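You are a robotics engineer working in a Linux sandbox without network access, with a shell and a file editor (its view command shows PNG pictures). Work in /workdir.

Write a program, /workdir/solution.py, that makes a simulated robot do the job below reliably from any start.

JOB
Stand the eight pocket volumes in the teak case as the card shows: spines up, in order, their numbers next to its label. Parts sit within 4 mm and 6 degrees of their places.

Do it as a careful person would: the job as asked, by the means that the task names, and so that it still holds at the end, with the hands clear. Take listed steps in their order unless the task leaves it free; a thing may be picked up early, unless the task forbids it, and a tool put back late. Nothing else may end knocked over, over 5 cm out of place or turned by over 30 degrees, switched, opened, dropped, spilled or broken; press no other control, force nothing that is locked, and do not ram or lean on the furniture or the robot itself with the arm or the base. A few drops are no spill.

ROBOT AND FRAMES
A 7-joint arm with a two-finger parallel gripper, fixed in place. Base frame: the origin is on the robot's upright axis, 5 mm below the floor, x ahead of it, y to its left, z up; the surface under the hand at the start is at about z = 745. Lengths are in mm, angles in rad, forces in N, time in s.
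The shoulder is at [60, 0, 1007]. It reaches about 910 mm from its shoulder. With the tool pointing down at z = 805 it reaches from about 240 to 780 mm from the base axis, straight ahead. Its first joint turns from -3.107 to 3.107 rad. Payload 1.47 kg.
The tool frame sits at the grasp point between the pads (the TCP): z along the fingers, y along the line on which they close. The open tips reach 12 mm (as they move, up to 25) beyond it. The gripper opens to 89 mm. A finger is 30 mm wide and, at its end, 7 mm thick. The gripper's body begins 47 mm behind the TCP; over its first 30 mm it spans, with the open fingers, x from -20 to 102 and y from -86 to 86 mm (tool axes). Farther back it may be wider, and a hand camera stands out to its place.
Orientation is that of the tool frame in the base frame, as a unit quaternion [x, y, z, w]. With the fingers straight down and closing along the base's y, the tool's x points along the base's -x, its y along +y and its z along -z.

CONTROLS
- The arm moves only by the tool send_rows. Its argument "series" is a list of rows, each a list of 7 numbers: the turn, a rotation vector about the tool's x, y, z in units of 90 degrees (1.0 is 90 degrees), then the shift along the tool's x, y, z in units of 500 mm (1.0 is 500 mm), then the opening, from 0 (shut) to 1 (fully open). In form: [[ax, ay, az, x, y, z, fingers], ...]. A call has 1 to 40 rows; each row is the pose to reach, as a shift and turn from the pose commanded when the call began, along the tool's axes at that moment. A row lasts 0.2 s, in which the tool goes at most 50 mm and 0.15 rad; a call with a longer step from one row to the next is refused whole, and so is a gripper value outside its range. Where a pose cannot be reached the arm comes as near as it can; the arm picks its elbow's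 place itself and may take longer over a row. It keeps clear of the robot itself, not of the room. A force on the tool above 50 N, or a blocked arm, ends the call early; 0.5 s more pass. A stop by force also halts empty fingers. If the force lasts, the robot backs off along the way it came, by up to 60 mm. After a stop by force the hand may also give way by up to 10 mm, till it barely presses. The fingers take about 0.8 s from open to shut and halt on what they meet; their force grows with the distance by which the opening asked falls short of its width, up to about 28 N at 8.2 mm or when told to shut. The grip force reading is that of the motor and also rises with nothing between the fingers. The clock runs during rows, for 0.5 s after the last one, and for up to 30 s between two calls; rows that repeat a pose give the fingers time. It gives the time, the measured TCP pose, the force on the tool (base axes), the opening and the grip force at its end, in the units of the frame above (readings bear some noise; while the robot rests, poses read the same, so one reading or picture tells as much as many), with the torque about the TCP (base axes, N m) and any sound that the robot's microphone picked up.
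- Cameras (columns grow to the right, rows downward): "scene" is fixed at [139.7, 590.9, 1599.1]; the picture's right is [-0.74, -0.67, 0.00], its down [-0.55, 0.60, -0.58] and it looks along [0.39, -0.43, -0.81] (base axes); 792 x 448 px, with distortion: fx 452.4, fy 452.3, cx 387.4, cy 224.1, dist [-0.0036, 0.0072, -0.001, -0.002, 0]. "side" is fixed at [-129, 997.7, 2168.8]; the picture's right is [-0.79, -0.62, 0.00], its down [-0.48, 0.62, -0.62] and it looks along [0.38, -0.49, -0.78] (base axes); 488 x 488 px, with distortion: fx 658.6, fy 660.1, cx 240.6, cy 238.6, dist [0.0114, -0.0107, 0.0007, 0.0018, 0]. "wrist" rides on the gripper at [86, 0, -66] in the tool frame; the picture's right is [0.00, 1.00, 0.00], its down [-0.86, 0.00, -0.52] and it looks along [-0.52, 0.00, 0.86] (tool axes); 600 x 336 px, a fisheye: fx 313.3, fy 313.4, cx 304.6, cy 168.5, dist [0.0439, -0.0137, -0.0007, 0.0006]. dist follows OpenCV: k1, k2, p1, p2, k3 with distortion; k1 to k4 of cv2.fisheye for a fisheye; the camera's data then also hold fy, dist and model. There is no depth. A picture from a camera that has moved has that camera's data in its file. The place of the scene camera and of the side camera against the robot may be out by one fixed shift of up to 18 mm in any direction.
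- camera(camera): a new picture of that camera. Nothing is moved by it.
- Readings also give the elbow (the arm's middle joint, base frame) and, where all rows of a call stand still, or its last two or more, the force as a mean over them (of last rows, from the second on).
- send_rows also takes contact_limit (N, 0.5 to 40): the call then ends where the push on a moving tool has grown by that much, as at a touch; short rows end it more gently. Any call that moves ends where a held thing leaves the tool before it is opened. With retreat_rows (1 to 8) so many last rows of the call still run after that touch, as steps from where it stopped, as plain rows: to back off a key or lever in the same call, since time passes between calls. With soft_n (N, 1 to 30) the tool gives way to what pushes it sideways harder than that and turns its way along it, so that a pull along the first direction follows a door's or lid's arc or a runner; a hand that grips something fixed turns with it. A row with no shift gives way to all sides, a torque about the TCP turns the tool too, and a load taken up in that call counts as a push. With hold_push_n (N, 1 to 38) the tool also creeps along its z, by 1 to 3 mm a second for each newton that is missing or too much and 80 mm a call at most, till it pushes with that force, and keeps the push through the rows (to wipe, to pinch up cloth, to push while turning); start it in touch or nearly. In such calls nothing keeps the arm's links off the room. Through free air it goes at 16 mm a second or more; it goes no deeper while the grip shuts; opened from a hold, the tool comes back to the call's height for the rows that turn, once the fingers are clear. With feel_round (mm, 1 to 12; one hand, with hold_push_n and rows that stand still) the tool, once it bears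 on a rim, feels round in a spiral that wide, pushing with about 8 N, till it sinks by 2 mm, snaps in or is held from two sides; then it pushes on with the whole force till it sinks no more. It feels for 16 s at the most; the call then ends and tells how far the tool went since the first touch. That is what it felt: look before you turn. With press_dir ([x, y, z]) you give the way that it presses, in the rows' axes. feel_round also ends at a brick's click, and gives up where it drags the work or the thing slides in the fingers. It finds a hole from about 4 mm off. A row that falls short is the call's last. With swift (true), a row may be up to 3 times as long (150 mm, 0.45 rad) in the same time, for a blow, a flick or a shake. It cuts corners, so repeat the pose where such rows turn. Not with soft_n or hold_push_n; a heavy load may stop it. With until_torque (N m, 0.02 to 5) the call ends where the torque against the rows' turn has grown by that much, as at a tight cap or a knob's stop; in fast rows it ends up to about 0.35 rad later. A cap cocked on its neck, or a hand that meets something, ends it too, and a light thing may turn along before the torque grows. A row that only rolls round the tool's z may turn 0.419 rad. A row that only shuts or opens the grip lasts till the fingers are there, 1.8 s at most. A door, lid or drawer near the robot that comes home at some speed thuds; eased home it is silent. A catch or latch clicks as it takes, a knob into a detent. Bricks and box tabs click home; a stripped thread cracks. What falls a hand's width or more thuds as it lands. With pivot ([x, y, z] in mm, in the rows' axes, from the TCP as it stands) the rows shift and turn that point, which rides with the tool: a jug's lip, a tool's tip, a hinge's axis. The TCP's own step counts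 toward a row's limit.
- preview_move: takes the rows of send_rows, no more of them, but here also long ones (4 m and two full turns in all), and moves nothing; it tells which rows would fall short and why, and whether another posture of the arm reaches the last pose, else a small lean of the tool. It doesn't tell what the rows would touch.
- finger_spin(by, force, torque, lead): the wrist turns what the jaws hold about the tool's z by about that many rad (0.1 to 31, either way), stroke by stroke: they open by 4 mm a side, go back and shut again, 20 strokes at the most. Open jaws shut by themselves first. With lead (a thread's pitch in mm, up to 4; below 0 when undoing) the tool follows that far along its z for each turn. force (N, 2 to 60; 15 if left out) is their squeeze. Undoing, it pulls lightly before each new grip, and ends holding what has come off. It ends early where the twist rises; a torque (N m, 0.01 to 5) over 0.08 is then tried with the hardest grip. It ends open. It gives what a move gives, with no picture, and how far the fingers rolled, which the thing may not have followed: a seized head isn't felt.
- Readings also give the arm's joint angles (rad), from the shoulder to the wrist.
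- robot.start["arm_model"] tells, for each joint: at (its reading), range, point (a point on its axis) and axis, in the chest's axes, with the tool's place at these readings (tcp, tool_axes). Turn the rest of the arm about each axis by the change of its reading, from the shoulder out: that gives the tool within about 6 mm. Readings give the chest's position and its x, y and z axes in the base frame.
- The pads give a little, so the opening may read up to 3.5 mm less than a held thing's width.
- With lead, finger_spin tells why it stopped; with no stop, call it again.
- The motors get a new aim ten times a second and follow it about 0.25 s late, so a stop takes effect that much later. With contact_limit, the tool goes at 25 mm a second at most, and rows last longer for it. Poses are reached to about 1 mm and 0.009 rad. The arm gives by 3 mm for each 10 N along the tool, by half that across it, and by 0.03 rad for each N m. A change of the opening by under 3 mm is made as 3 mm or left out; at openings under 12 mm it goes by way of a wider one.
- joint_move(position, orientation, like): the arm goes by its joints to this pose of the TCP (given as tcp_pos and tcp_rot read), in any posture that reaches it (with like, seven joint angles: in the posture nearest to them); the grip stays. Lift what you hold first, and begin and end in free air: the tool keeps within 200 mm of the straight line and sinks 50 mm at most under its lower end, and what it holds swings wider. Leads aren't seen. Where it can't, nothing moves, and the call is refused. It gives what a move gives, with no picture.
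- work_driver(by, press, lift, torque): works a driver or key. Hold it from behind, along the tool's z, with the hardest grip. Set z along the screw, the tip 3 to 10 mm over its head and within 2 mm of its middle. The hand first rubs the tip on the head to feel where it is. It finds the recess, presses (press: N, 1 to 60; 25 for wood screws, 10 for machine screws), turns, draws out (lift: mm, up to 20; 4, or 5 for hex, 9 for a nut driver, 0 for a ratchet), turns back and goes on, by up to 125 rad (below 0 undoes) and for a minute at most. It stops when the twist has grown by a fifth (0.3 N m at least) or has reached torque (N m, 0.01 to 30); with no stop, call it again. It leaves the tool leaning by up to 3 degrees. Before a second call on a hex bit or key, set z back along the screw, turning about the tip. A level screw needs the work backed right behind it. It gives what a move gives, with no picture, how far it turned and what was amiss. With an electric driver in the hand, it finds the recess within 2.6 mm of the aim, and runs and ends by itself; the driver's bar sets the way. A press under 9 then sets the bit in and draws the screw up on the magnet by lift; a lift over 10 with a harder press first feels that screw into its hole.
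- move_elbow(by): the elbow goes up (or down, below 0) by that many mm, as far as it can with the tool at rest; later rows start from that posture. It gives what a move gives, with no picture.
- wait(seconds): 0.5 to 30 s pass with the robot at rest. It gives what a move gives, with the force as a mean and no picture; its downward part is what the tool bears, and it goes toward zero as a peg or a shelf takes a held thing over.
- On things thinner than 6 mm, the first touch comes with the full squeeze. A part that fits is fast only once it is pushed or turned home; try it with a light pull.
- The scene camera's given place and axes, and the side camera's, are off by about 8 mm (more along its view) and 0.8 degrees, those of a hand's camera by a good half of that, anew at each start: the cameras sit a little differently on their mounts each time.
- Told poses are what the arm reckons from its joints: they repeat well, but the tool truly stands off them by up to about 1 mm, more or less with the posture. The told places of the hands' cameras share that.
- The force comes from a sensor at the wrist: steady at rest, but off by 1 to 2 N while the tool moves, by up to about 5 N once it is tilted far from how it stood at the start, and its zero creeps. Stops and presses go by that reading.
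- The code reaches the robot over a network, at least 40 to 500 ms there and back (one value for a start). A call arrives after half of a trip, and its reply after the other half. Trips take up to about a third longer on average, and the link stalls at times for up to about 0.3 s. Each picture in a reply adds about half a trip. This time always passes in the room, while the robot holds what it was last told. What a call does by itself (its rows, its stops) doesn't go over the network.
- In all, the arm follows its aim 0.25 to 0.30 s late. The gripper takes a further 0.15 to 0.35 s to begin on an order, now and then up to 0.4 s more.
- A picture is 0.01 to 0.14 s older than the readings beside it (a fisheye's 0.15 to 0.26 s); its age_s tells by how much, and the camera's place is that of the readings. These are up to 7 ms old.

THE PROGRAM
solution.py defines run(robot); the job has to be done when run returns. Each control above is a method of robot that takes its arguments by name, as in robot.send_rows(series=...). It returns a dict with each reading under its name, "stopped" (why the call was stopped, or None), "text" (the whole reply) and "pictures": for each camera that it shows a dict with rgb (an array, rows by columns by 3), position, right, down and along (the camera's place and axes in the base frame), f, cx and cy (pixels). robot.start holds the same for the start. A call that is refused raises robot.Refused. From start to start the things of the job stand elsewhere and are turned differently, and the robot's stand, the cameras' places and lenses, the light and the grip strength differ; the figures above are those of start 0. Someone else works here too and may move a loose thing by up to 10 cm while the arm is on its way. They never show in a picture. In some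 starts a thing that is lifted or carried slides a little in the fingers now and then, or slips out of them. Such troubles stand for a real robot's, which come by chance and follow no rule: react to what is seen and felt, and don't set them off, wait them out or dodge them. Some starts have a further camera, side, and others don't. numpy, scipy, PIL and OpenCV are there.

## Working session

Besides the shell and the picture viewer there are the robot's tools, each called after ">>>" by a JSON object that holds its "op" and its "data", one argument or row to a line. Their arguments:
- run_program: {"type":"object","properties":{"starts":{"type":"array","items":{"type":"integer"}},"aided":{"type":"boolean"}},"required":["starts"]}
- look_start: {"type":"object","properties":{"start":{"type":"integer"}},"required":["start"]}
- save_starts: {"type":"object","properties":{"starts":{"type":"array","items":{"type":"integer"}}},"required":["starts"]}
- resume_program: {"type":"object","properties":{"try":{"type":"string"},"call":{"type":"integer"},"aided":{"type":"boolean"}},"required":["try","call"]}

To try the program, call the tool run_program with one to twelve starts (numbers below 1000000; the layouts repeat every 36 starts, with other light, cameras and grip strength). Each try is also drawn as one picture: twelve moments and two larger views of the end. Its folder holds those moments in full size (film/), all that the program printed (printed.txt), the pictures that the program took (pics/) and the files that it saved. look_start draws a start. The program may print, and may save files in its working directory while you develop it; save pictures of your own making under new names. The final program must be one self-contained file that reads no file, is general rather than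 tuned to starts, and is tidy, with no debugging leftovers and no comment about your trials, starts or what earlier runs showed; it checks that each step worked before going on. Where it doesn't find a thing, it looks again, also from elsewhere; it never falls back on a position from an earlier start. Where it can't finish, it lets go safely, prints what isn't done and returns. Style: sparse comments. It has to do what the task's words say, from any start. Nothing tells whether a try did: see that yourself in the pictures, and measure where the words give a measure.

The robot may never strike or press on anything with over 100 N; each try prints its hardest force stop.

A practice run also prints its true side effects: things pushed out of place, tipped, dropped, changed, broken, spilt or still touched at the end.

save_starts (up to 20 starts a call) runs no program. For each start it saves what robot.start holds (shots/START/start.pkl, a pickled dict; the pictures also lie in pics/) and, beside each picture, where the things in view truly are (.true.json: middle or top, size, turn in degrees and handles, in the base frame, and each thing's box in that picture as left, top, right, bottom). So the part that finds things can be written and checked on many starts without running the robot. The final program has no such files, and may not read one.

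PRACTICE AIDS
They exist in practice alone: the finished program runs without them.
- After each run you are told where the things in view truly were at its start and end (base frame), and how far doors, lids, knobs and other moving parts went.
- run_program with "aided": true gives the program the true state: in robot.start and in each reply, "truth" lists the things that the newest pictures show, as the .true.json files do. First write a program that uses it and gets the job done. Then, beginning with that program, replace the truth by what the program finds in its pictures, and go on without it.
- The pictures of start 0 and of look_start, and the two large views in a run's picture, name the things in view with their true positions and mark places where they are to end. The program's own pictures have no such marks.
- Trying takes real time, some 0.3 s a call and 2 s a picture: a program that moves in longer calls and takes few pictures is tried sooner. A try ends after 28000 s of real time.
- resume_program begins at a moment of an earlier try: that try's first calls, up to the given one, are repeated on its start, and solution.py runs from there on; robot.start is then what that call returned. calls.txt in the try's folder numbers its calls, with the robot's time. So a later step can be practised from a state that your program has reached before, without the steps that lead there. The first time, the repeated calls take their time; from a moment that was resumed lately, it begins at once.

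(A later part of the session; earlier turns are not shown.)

View /workdir/v/g.png

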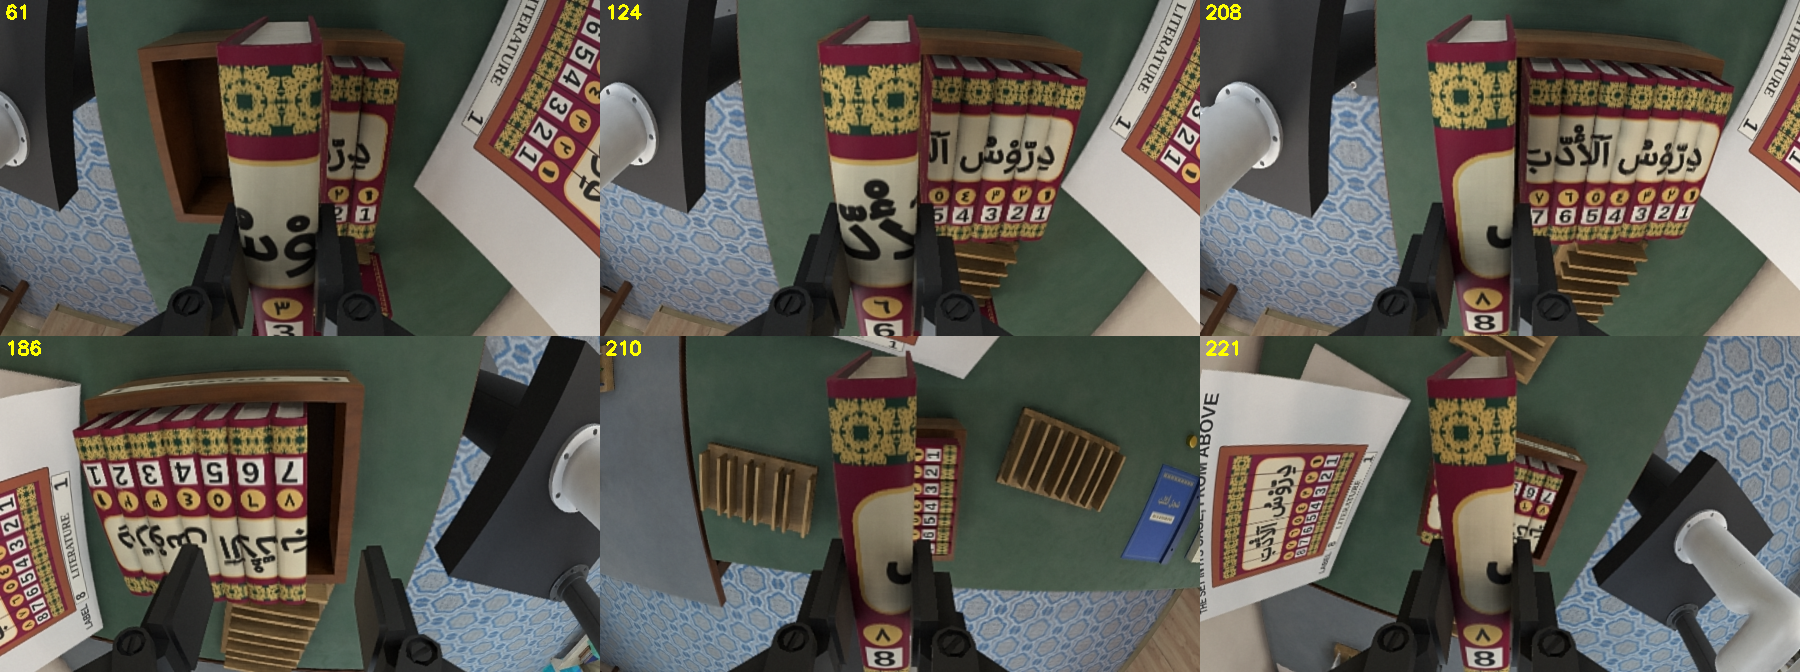

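```bash
cd /workdir && ls && wc -l src/*.py && cat src/a_head.py
```

```text
M22.pkl
art.txt
base.py
cal0.py
cal1.py
cal2.py
cal22.pkl
cal3.py
cal4.py
cam.py
dbg.py
ed.py
kin.py
m0.npy
main.py
mk.py
mont.py
off.py
pics
runs
sh.py
shots
solution.py
src
st.py
start0
t2.py
t3.py
t4.py
t5.py
tpl.pkl
tpl.py
tpl2.py
tr.py
v
  185 src/a_head.py
  330 src/b_vision.py
  106 src/c_arm.py
  392 src/d_job.py
 1013 total
"""Stand the eight pocket volumes in the teak case: spines up, in order, numbers next to the label.

Poses are 4x4 matrices in the base frame, in mm. A volume's frame sits on the middle of its spine: x across it,
y away from the number, z out of the spine. The case's frame sits in the middle of its rim: x from volume 8
to volume 1, y away from the label, z up.
"""
import base64
import itertools
import time

import cv2
import numpy as np
from scipy.spatial.transform import Rotation

THICK = {8: 23, 7: 21, 6: 25, 5: 19, 4: 22, 3: 26, 2: 20, 1: 24}
LENGTH, HEIGHT, CROWN = 150, 105.7, 2.6
INNER, WALL, RIM, FLOOR = np.array([91.5, 76.5]), 12.0, 80.0, 12.0
STAND_FLOOR = 10.0
TABLE_GUESS = 742.0
FULL_OPEN = 89.0
LENS = np.array([86.15, 0.0, -66.55])
LENS_TILT = 0.543
UP = np.array([0.0, 0.0, 1.0])


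class Trouble(Exception):
    """A step did not work; the job looks again and retries."""


class Hopeless(Exception):
    """The job cannot be finished."""


def pose(position=(0, 0, 0), rotvec=(0, 0, 0)):
    T = np.eye(4)
    T[:3, :3] = cv2.Rodrigues(np.array(rotvec, float))[0]
    T[:3, 3] = position
    return T


def shift(x=0.0, y=0.0, z=0.0):
    return pose((x, y, z))


def turn(x=0.0, y=0.0, z=0.0):
    return pose(rotvec=(x, y, z))


def nudge(six):
    return pose(six[:3], six[3:])


def as_six(T):
    return np.r_[T[:3, 3], Rotation.from_matrix(T[:3, :3]).as_rotvec()]


MOUNT = pose(LENS, (0, -LENS_TILT, 0)) @ turn(z=np.pi / 2)
inv = np.linalg.inv
norm = np.linalg.norm


def unit(v):
    return v / (norm(v, axis=-1, keepdims=True) + 1e-12)


def apply(T, points):
    return np.asarray(points, float) @ T[:3, :3].T + T[:3, 3]


def heading(T):
    return np.arctan2(T[1, 0] - T[0, 1], T[0, 0] + T[1, 1])


def levelled(T):
    return pose(T[:3, 3], (0, 0, heading(T)))


def grid(xs, ys):
    x, y = np.meshgrid(xs, ys)
    return np.stack([x, y, np.zeros_like(x)], -1).astype(float)


def centred(count, step):
    return (np.arange(count) - (count - 1) / 2) * step


def peak_offset(a, b, c):
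    return float(np.clip((a - c) / (2 * min(a - 2 * b + c, -1e-9)), -1, 1))


def tip_reach(opening):
    """How far the finger tips stand beyond the TCP; they swing on 55 mm links."""
    return np.sqrt(55.0 ** 2 - (opening / 2 - 8.5) ** 2) - 29.8


def book_box(n, T, margin=0.0):
    half = np.array([THICK[n] / 2, LENGTH / 2, HEIGHT / 2])
    return T @ shift(z=-HEIGHT / 2), half + margin


def finger_boxes(tool, opening, margin):
    tip = tip_reach(opening)
    parts = ((3.5, 10, (15, 3.5, 10)), (7, 40, (16, 7, 22)), (20, 62, (20, 18, 18)))
    return [(tool @ shift(0, side * (opening / 2 + out), tip - back), np.array(half) + margin)
            for side in (-1, 1) for out, back, half in parts]


def solve(residuals, size, rounds):
    """Robust Gauss-Newton; residuals(x) gives the pixel errors and the prior errors."""
    x = np.zeros(size)
    for k in range(rounds):
        pixel, prior = residuals(x)
        scale = max(0.5, 2 * np.percentile(np.abs(pixel), max(50, 100 - 20 * k)))
        weight = np.r_[2.5 / np.sqrt(1 + (pixel / scale) ** 2), np.ones(len(prior))]
        now = np.r_[pixel, prior]
        slope = np.array([np.concatenate(residuals(x + 1e-5 * e)) - now for e in np.eye(size)]).T / 1e-5
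        x = x - np.linalg.lstsq(slope * weight[:, None], now * weight, rcond=None)[0]
    return x


class Chain:
    """The arm's kinematics."""

    def __init__(self, start):
        model = start["arm_model"]
        chest = pose(start["chest position"])
        chest[:3, :3] = np.array(start["chest axes"]).T
        tool = pose(model["tcp"], Rotation.from_matrix(np.array(model["tool_axes"]).T).as_rotvec())
        self.zero = np.array(model["at"])
        self.low, self.high = np.array(model["range"]).T
        self.points = apply(chest, model["point"])
        self.axes = unit(np.array(model["axis"]) @ chest[:3, :3].T)
        self.tool = chest @ tool
        self.shoulder = self.points[1]
        self.span = norm(self.points[3] - self.shoulder) + norm(self.points[5] - self.points[3])
        wrist = apply(inv(self.tool), self.points[5])
        self.wrist_back, self.wrist_aside = -wrist[2], norm(wrist[:2])

    def forward(self, q):
        T, points, axes = np.eye(4), [], []
        for point, axis, angle in zip(self.points, self.axes, q - self.zero):
            points.append(apply(T, point))
            axes.append(T[:3, :3] @ axis)
            T = T @ pose(rotvec=axis * angle)
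            T[:3, 3] = points[-1] - T[:3, :3] @ point
        return T @ self.tool, np.array(points), np.array(axes)

    def jacobian(self, q, T):
        """How frame T moves with the joints, in its own axes."""
        _, points, axes = self.forward(q)
        return np.r_[T[:3, :3].T @ np.cross(axes, T[:3, 3] - points).T, T[:3, :3].T @ axes.T]

    def bearing(self, point):
        return np.arctan2(point[1] - self.shoulder[1], point[0] - self.shoulder[0])

    def radius(self, point):
        return norm(point[:2] - self.shoulder[:2])

    def slack(self, T):
        """The stretch that the arm has left at this tool pose."""
        x, y, z = apply(inv(T), self.shoulder)
        return self.span - np.hypot(np.hypot(x, y) - self.wrist_aside, z + self.wrist_back)

    def posture(self, T):
        """Joint angles for T with the elbow up and the joints off their stops, or None."""
        if self.slack(T) < 0.5:
            return None
        q = np.array([self.bearing(apply(T, (0, 0, -self.wrist_back))), 0.4, 0, 1.5, 0, 1.24, 0])
        rest = inv(self.forward(q)[0]) @ T
        q[6] = heading(rest)
        scale = np.array([1, 1, 1, 300, 300, 300]) / 300
        low, high = self.low + 0.1, self.high - 0.15
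        low[3] = 0.42
        for step in range(70):
            now = self.forward(q)[0]
            error = as_six(inv(now) @ T) * scale
            excess = np.clip(q, low, high) - q
            rows = np.r_[self.jacobian(q, now) * scale[:, None], np.diag(0.05 * (excess != 0)), 0.002 * np.eye(7)[2:3]]
            change = np.linalg.lstsq(rows, np.r_[error, 0.05 * excess, -0.002 * q[2]], rcond=None)[0]
            q = q + change * min(1.0, (0.3 if step < 25 else 0.03) / (np.abs(change).max() + 1e-9))
            if np.abs(change).max() < 1e-3:
                break
        good = norm(error) < 3e-3 and np.all(q > self.low) and np.all(q < self.high)
        return q if good else None
```

```bash
cd /workdir && cat src/b_vision.py
```

```text
class View:
    """A wrist picture. Its pose is corrected by the calibration: six mount errors and seven joint offsets."""

    def __init__(self, picture, chain, joints, opening, calibration):
        self.rgb = np.asarray(picture["rgb"], np.float32)
        self.grey = cv2.cvtColor(self.rgb, cv2.COLOR_RGB2GRAY)
        axes = np.array([picture["right"], picture["down"], picture["along"]]).T
        self.told = pose(picture["position"], Rotation.from_matrix(axes).as_rotvec())
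        self.focal = np.array([picture["f"], picture.get("fy", picture["f"])])
        self.centre = np.array([picture["cx"], picture["cy"]])
        self.bend = np.r_[np.array(picture["dist"])[3::-1], 1.0]
        self.sway = chain.jacobian(np.array(joints), self.told)
        self.opening = opening
        self.correct(calibration)

    def pose_with(self, calibration):
        return self.told @ nudge(calibration[:6] + self.sway @ calibration[6:])

    def correct(self, calibration):
        self.pose = self.pose_with(calibration)
        self.eye = self.pose[:3, 3]
        self.tool = self.told @ nudge(self.sway @ calibration[6:]) @ inv(MOUNT)
        self.fingers = finger_boxes(self.tool, self.opening, 2.0 if calibration.any() else 6.0)

    def pixels(self, points):
        local = apply(inv(self.pose), points)
        off = norm(local[..., :2], axis=-1) + 1e-9
        angle = np.minimum(np.arctan2(off, local[..., 2]), 1.5)
        radius = angle * np.polyval(self.bend, angle ** 2)
        return (local[..., :2] * (radius / off)[..., None] * self.focal + self.centre).astype(np.float32)

    def sample(self, image, points):
        return cv2.remap(image, self.pixels(points), None, cv2.INTER_CUBIC, borderMode=cv2.BORDER_REPLICATE)

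    def grain(self, point):
        """Millimetres to a pixel at this point."""
        return norm(point - self.eye) / self.focal[0]

    def shows(self, points, boxes):
        uv = self.pixels(points)
        seen = np.all((uv > 1) & (uv < np.array(self.grey.shape[::-1]) - 2), axis=-1)
        for T, half in boxes:
            eye = apply(inv(T), self.eye)
            ray = apply(inv(T), points) - eye + 1e-9
            a, b = (-half - eye) / ray, (half - eye) / ray
            enter, leave = np.minimum(a, b).max(-1), np.maximum(a, b).min(-1)
            seen &= ~((enter < leave) & (enter < 1) & (leave > 0))
        return seen

    def sighting(self, model_point, seen_at, along, weight):
        """Says that the model point lies in the plane through the lens and a line that was seen."""
        normal = unit(np.cross(seen_at - self.eye, along)) @ self.pose[:3, :3]
        return np.r_[model_point, normal * weight * self.focal[0]]


def misfit(camera, T, sightings):
    return np.sum(unit(apply(inv(camera) @ T, sightings[:, :3])) * sightings[:, 3:], axis=1)


def fit(view, sightings, guess, spread):
    six = solve(lambda x: (misfit(view.pose, guess @ nudge(x), sightings), x / np.array(spread)), 6, 5)
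    return guess @ nudge(six)


def load_spines():
    art = cv2.imdecode(np.frombuffer(base64.b64decode(SPINE_ART), np.uint8), cv2.IMREAD_GRAYSCALE)
    strips = np.split(art[::-1].astype(np.float32), np.cumsum(list(THICK.values()))[:-1], axis=1)
    return {n: cv2.resize(s, None, fx=2, fy=2, interpolation=cv2.INTER_CUBIC) for n, s in zip(THICK, strips)}


def spine_surface(n, points):
    points = np.array(points, float)
    points[..., 2] = -CROWN * np.minimum(1, (2 * points[..., 0] / THICK[n]) ** 2)
    return points


def blurred(image, sigma):
    return cv2.GaussianBlur(image, (0, 0), sigma)


def match_spine(view, n, T, search, boxes):
    """Finds patches of volume n's spine within search mm of pose T: their sightings and correlations."""
    grain = view.grain(T[:3, 3])
    art = blurred(SPINES[n], max(0.7, 1.3 * grain))
    pad = int(2 * search)
    points = apply(T, spine_surface(n, grid(centred(art.shape[1] + 2 * pad, 0.5), centred(300 + 2 * pad, 0.5))))
    picture = blurred(view.sample(view.grey, points), 1.3 if grain < 0.45 else 0.8)
    seen = view.shows(points[pad:-pad, [pad + 7, -pad - 8]], boxes).all(axis=1)
    dy, dx = np.gradient(art)
    sightings, scores = [], []
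    for top in range(2, 263, 20):
        rows = slice(top, top + 36)
        slopes = np.c_[dx[rows, 4:-4].ravel(), dy[rows, 4:-4].ravel()]
        texture, ways = np.linalg.eigh(slopes.T @ slopes / len(slopes))
        if not seen[rows].all() or texture[1] < 12:
            continue
        score = cv2.matchTemplate(picture[top:top + 36 + 2 * pad, 4:-4], art[rows, 4:-4], cv2.TM_CCOEFF_NORMED)
        away = np.sum(grid(centred(2 * pad + 1, 1 / pad), centred(2 * pad + 1, 1 / pad)) ** 2, axis=-1)
        i, j = np.array(np.unravel_index((score - 0.03 * away)[1:-1, 1:-1].argmax(), (2 * pad - 1,) * 2)) + 1
        scores.append(score[i, j])
        if score[i, j] < 0.65:
            continue
        model = spine_surface(n, (0, (top + 18) / 2 - 75, 0))
        moved = 0.5 * np.array([j - pad + peak_offset(*score[i, j - 1:j + 2]),
                                i - pad + peak_offset(*score[i - 1:i + 2, j]), 0])
        for strength, along in zip(texture, ways.T[::-1]):
            if strength > 0.15 * texture[1]:
                sightings.append(view.sighting(model, apply(T, model + moved), T[:3, :2] @ along, 1.0))
    return np.array(sightings).reshape(-1, 6), np.array(scores)


def track_spine(view, n, guess, spread, boxes=None, searches=(7, 2.5, 1.5)):
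    """Refines the pose of volume n: the pose, a quality up to 1, and the sightings."""
    T, boxes = guess, view.fingers if boxes is None else boxes
    for search in searches:
        sightings, scores = match_spine(view, n, T, search, boxes)
        if len(sightings) < 7:
            return guess, 0.0, sightings
        T = fit(view, sightings, guess, spread)
    agree = np.mean(np.abs(misfit(view.pose, T, sightings)) < 1.5)
    return T, float(scores.mean() * (0.7 + 0.3 * agree)), sightings


def plan_view(view, image, z, step):
    """The picture laid flat on the plane at height z: the image, where it is valid, and its frame."""
    ahead = view.pose[:3, 2]
    drop = view.eye[2] - z
    frame = pose(view.eye + ahead * drop / max(0.75, -ahead[2]))
    frame[2, 3] = z
    ticks = centred(2 * int(min(480, 1.35 * drop) / step), step)
    points = apply(frame, grid(ticks, ticks))
    smooth = blurred(image, max(0.3, 0.4 * step * view.focal[0] / drop))
    return view.sample(smooth, points), view.shows(points, []), frame


def spun(image, angle):
    """The plan view as seen from its frame turned by this angle."""
    middle = (image.shape[0] - 1) / 2
    matrix = cv2.getRotationMatrix2D((middle, middle), np.degrees(angle), 1)
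    return cv2.warpAffine(image, matrix, image.shape[1::-1])


def peaks(score, least, frame, step):
    tops = np.argwhere((score > least) & (score == cv2.dilate(score, np.ones((9, 9), np.uint8))))
    return [(score[i, j], frame @ shift(step * (j - (score.shape[1] - 1) / 2), step * (i - (score.shape[0] - 1) / 2)))
            for i, j in tops]


def strongest(found, apart, count):
    kept = []
    for _, T in sorted(found, key=lambda item: -item[0]):
        if len(kept) < count and all(norm(T[:2, 3] - other[:2, 3]) > apart for other in kept):
            kept.append(T)
    return kept


LOOSE = (15, 15, 25, 0.08, 0.02, 0.2)


def read_number(view, T):
    """Tells which volume's spine lies at T by its title part and numerals; None if that is unclear."""
    scores = {}
    for n, art in SPINES.items():
        points = apply(T, spine_surface(n, grid(centred(42, 0.5), centred(300, 0.5)[42:232])))
        if not view.shows(points[::9, 6:-6:9], view.fingers).all():
            return None
        art = blurred(art, max(0.7, 1.3 * view.grain(T[:3, 3])))[:, THICK[n] - 15:THICK[n] + 15]
        picture = blurred(view.sample(view.grey, points), 0.8)
        scores[n] = np.mean([cv2.matchTemplate(picture[a - 45:b - 39, c:42 - c], art[a:b, c:30 - c],
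                                               cv2.TM_CCOEFF_NORMED).max()
                             for a, b, c in ((51, 81, 3), (94, 115, 6), (138, 228, 0))])
    second, best = sorted(scores, key=scores.get)[-2:]
    return best if scores[best] > 0.65 and scores[best] - scores[second] > 0.08 else None


def find_spines(view, z):
    """The volumes that stand spine up at about height z: number -> (pose, sightings)."""
    step = 2.0
    flat, valid, frame = plan_view(view, view.grey, z, step)
    dither = np.random.default_rng(0).normal(0, 8, flat.shape).astype(np.float32)
    common = np.mean([art[:, THICK[n] - 18:THICK[n] + 18] for n, art in SPINES.items()], axis=0)
    common = np.pad(np.pad(common, ((0, 0), (4, 4)), "edge"), ((0, 0), (4, 4)), constant_values=60)
    common = cv2.resize(blurred(common, 1.5), (13, 75), interpolation=cv2.INTER_AREA)
    found = []
    for angle in np.radians(np.arange(0, 180, 4)):
        image = spun(flat * valid, angle) + dither
        for flip in (0, 1):
            score = cv2.matchTemplate(image, np.rot90(common, 2 * flip).copy(), cv2.TM_CCOEFF_NORMED)
            found += [(s, T @ turn(z=np.pi * flip)) for s, T in peaks(score, 0.45, frame @ turn(z=angle), step)]
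    books = {}
    for guess in strongest(found, 13, 14):
        likeness = {n: match_spine(view, n, guess, 7, view.fingers)[1] for n in THICK}
        n = max(THICK, key=lambda k: likeness[k].mean() if len(likeness[k]) else 0)
        T, quality, sightings = track_spine(view, n, guess, LOOSE)
        number = read_number(view, T) if quality > 0.6 else None
        if number not in (None, n):
            T, quality, sightings = track_spine(view, number, guess, LOOSE)
        if number and quality > max(0.75, books.get(number, (0, 0, 0))[2]):
            books[number] = (T, sightings, quality)
    return {n: book[:2] for n, book in books.items()}


def match_rim(view, T, search, boxes):
    """Finds the rim's edges within search mm of pose T: their sightings, and how many were looked for."""
    offsets = centred(2 * int((search + 3) / 0.3) + 1, 0.3)
    eye = apply(inv(T), view.eye)
    shade = np.log(view.rgb + 25)
    sightings, tried = [], 0
    for axis, side, outer in itertools.product((0, 1), (-1, 1), (0, 1)):
        along = np.eye(3)[1 - axis]
        middle = np.eye(3)[axis] * side * (INNER[axis] + WALL * outer)
        off_rim = np.eye(3)[axis] * side * (1 if outer else -1)
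        wall_width = (eye - middle) @ off_rim * RIM / (eye[2] + RIM)
        if -1 < wall_width < (14 if outer else 3):
            continue
        for place in centred(9 if axis else 8, 18):
            model = middle + along * place
            points = apply(T, model + offsets[:, None] * off_rim + centred(17, 1)[:, None, None] * along)
            if not view.shows(points[::8, len(offsets) // 2], boxes).all():
                continue
            tried += 1
            grain = view.grain(points[8, 0])
            profile = cv2.GaussianBlur(view.sample(shade, points).mean(0), (1, 0), 0.1, sigmaY=2 * grain)
            slope = np.gradient(profile, axis=0) * grain / 0.3
            light = slope @ (0.3, 0.59, 0.11)
            edge = np.hypot(light, 0.7 * (slope[:, 0] - slope[:, 1])) if outer else np.abs(light)
            tops = [i for i in range(10, len(edge) - 10) if edge[i - 1] < edge[i] >= edge[i + 1]
                    and edge[i] > max(0.012, 0.4 * edge[5:-5].max())]
            if tops:
                i = tops[0]
                seen_at = model + off_rim * (offsets[i] + 0.3 * peak_offset(*edge[i - 1:i + 2]))
                weight = min(1.0, edge[i] / 0.04) * (0.5 if outer and wall_width > 0 else 0.8)
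                sightings.append(view.sighting(model, apply(T, seen_at), T[:3, :3] @ along, weight))
    return np.array(sightings).reshape(-1, 6), tried


def track_case(view, guess, lift, boxes=(), searches=(6, 2.5, 1.5)):
    """Refines the case's pose, its height within about lift mm: the pose, a quality up to 1, and the sightings."""
    T = guess
    for search in searches:
        sightings, tried = match_rim(view, T, search, view.fingers + list(boxes))
        if len(sightings) < 10:
            return guess, 0.0, sightings
        T = fit(view, sightings, guess, (20, 20, lift, 0.002, 0.002, 0.2))
    good = sightings[np.abs(misfit(view.pose, T, sightings)) < 0.8]
    at_ends = np.sum(np.abs(good[:, 0]) > INNER[0] - 1)
    return levelled(T), len(good) / tried * (min(at_ends, len(good) - at_ends) >= 3), sightings


def woodiness(rgb):
    red, green, blue = np.moveaxis(np.maximum(rgb, 0) + 3, -1, 0)
    return ((red > 1.12 * green) & (red < 2.9 * green) & (blue < 1.05 * green) & (blue < 0.75 * red)).astype(np.float32)


def find_case(view, z, boxes=()):
    """The case with its rim at about height z, either way round: (pose, sightings) or None."""
    step = 3.0
    flat, valid, frame = plan_view(view, view.rgb, z, step)
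    layers = np.dstack([np.log(np.maximum(flat, 0) + 25), woodiness(flat) * valid])
    found = []
    for angle in np.radians(np.arange(0, 180, 3)):
        image = spun(layers, angle)
        score = 0
        for axis in (0, 1):
            size = (1, 49) if axis == 0 else (59, 1)
            smooth = cv2.blur(image, size)
            edge = np.sqrt(np.minimum(norm(np.gradient(smooth[..., :3], axis=1 - axis), axis=2) / 0.15, 1))
            edge = cv2.dilate(edge, np.ones((3, 3), np.uint8)) + edge
            for side in (-1, 1):
                for layer, out in ((edge / 32, 0), (edge / 32, WALL), (smooth[..., 3] / 8, WALL / 2)):
                    score = score + np.roll(layer, side * int(round((INNER[axis] + out) / step + 0.01)), 1 - axis)
        found += peaks(score, 0.55, frame @ turn(z=angle), step)
    best, result = 0, None
    for guess in strongest(found, 8, 6):
        T, quality, sightings = track_case(view, guess, 10, boxes, (6, 4, 2.5, 1.5))
        if quality < 0.6 or len(sightings) < 24:
            continue
        ring = apply(T, [[(INNER[0] + 6) * x, (INNER[1] + 6) * y, 0] for s in np.linspace(-1, 1, 12)
                         for x, y in ((s, 1), (s, -1), (1, s), (-1, s))])
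        ring = ring[view.shows(ring, view.fingers + list(boxes))]
        if woodiness(view.sample(blurred(view.rgb, 1), ring[None])).mean() > 0.8 and quality * len(sightings) > best:
            best, result = quality * len(sightings), (T, sightings)
    return result


def label_evidence(view, case, boxes):
    """Above zero if this picture puts the pale label on the case's -y wall, below zero if on the other."""
    evidence = 0.0
    for side in (-1, 1):
        wall = case @ shift(0, side * (INNER[1] + WALL), 0) @ turn(x=np.pi / 2)
        points = apply(wall, grid(centred(40, 4), np.arange(-28, -15, 3)))
        seen = view.shows(points, view.fingers + list(boxes))
        facing = side * unit(view.eye - points[2, 20]) @ case[:3, 1]
        if facing > 0.2 and seen.mean() > 0.25:
            colour = view.sample(view.rgb, points)[seen] + 5
            rim = apply(case, grid(centred(40, 4), [side * (INNER[1] + WALL / 2)]))
            wood = np.median(view.sample(view.rgb, rim)[0], axis=0) + 5
            pale = np.mean((colour[:, 2] > 1.25 * wood[2]) & (colour[:, 1] / colour[:, 0] > 1.15 * wood[1] / wood[0]))
            evidence -= side * facing * seen.mean() * np.clip((pale - 0.25) * 4, -1, 2)
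    return evidence


CALIBRATION_SPREAD = np.r_[[5.0] * 3, [0.008] * 3, [0.002] * 7]
FREEDOM = {"case": (50, 50, 50, 0.0005, 0.0005, 1), "held": (0.1, 50, 50, 0.1, 0.002, 0.001)}


def calibrate(records):
    """Adjusts the calibration so that all (view, name, pose, sightings) records agree on where things stand.

    The pose of a "held" volume is in the tool's frame.
    """
    things, links = [], []
    for view, name, T, sightings in records:
        same = [k for k, (other, U) in enumerate(things)
                if other == name != "held" and norm(T[:2, 3] - U[:2, 3]) < 35 and T[:3, 0] @ U[:3, 0] > 0.999]
        if not same:
            things.append((name, T if name == "held" else levelled(T)))
        links.append((view, same[-1] if same else len(things) - 1, sightings))
    spread = np.concatenate([CALIBRATION_SPREAD] + [FREEDOM.get(name, (50, 50, 50, 0.05, 0.01, 1)) for name, _ in things])

    def residuals(x):
        cameras = {view: view.pose_with(x[:13]) for view in {link[0] for link in links}}
        poses = [T @ nudge(six) for (_, T), six in zip(things, x[13:].reshape(-1, 6))]
        return np.concatenate([misfit(MOUNT @ nudge(x[:6]) if things[k][0] == "held" else cameras[view], poses[k], s)
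                               for view, k, s in links]), 2 * x / spread

    x = solve(residuals, len(spread), 7)
    return x[:13], float(np.percentile(np.abs(residuals(x)[0]), 90))
```

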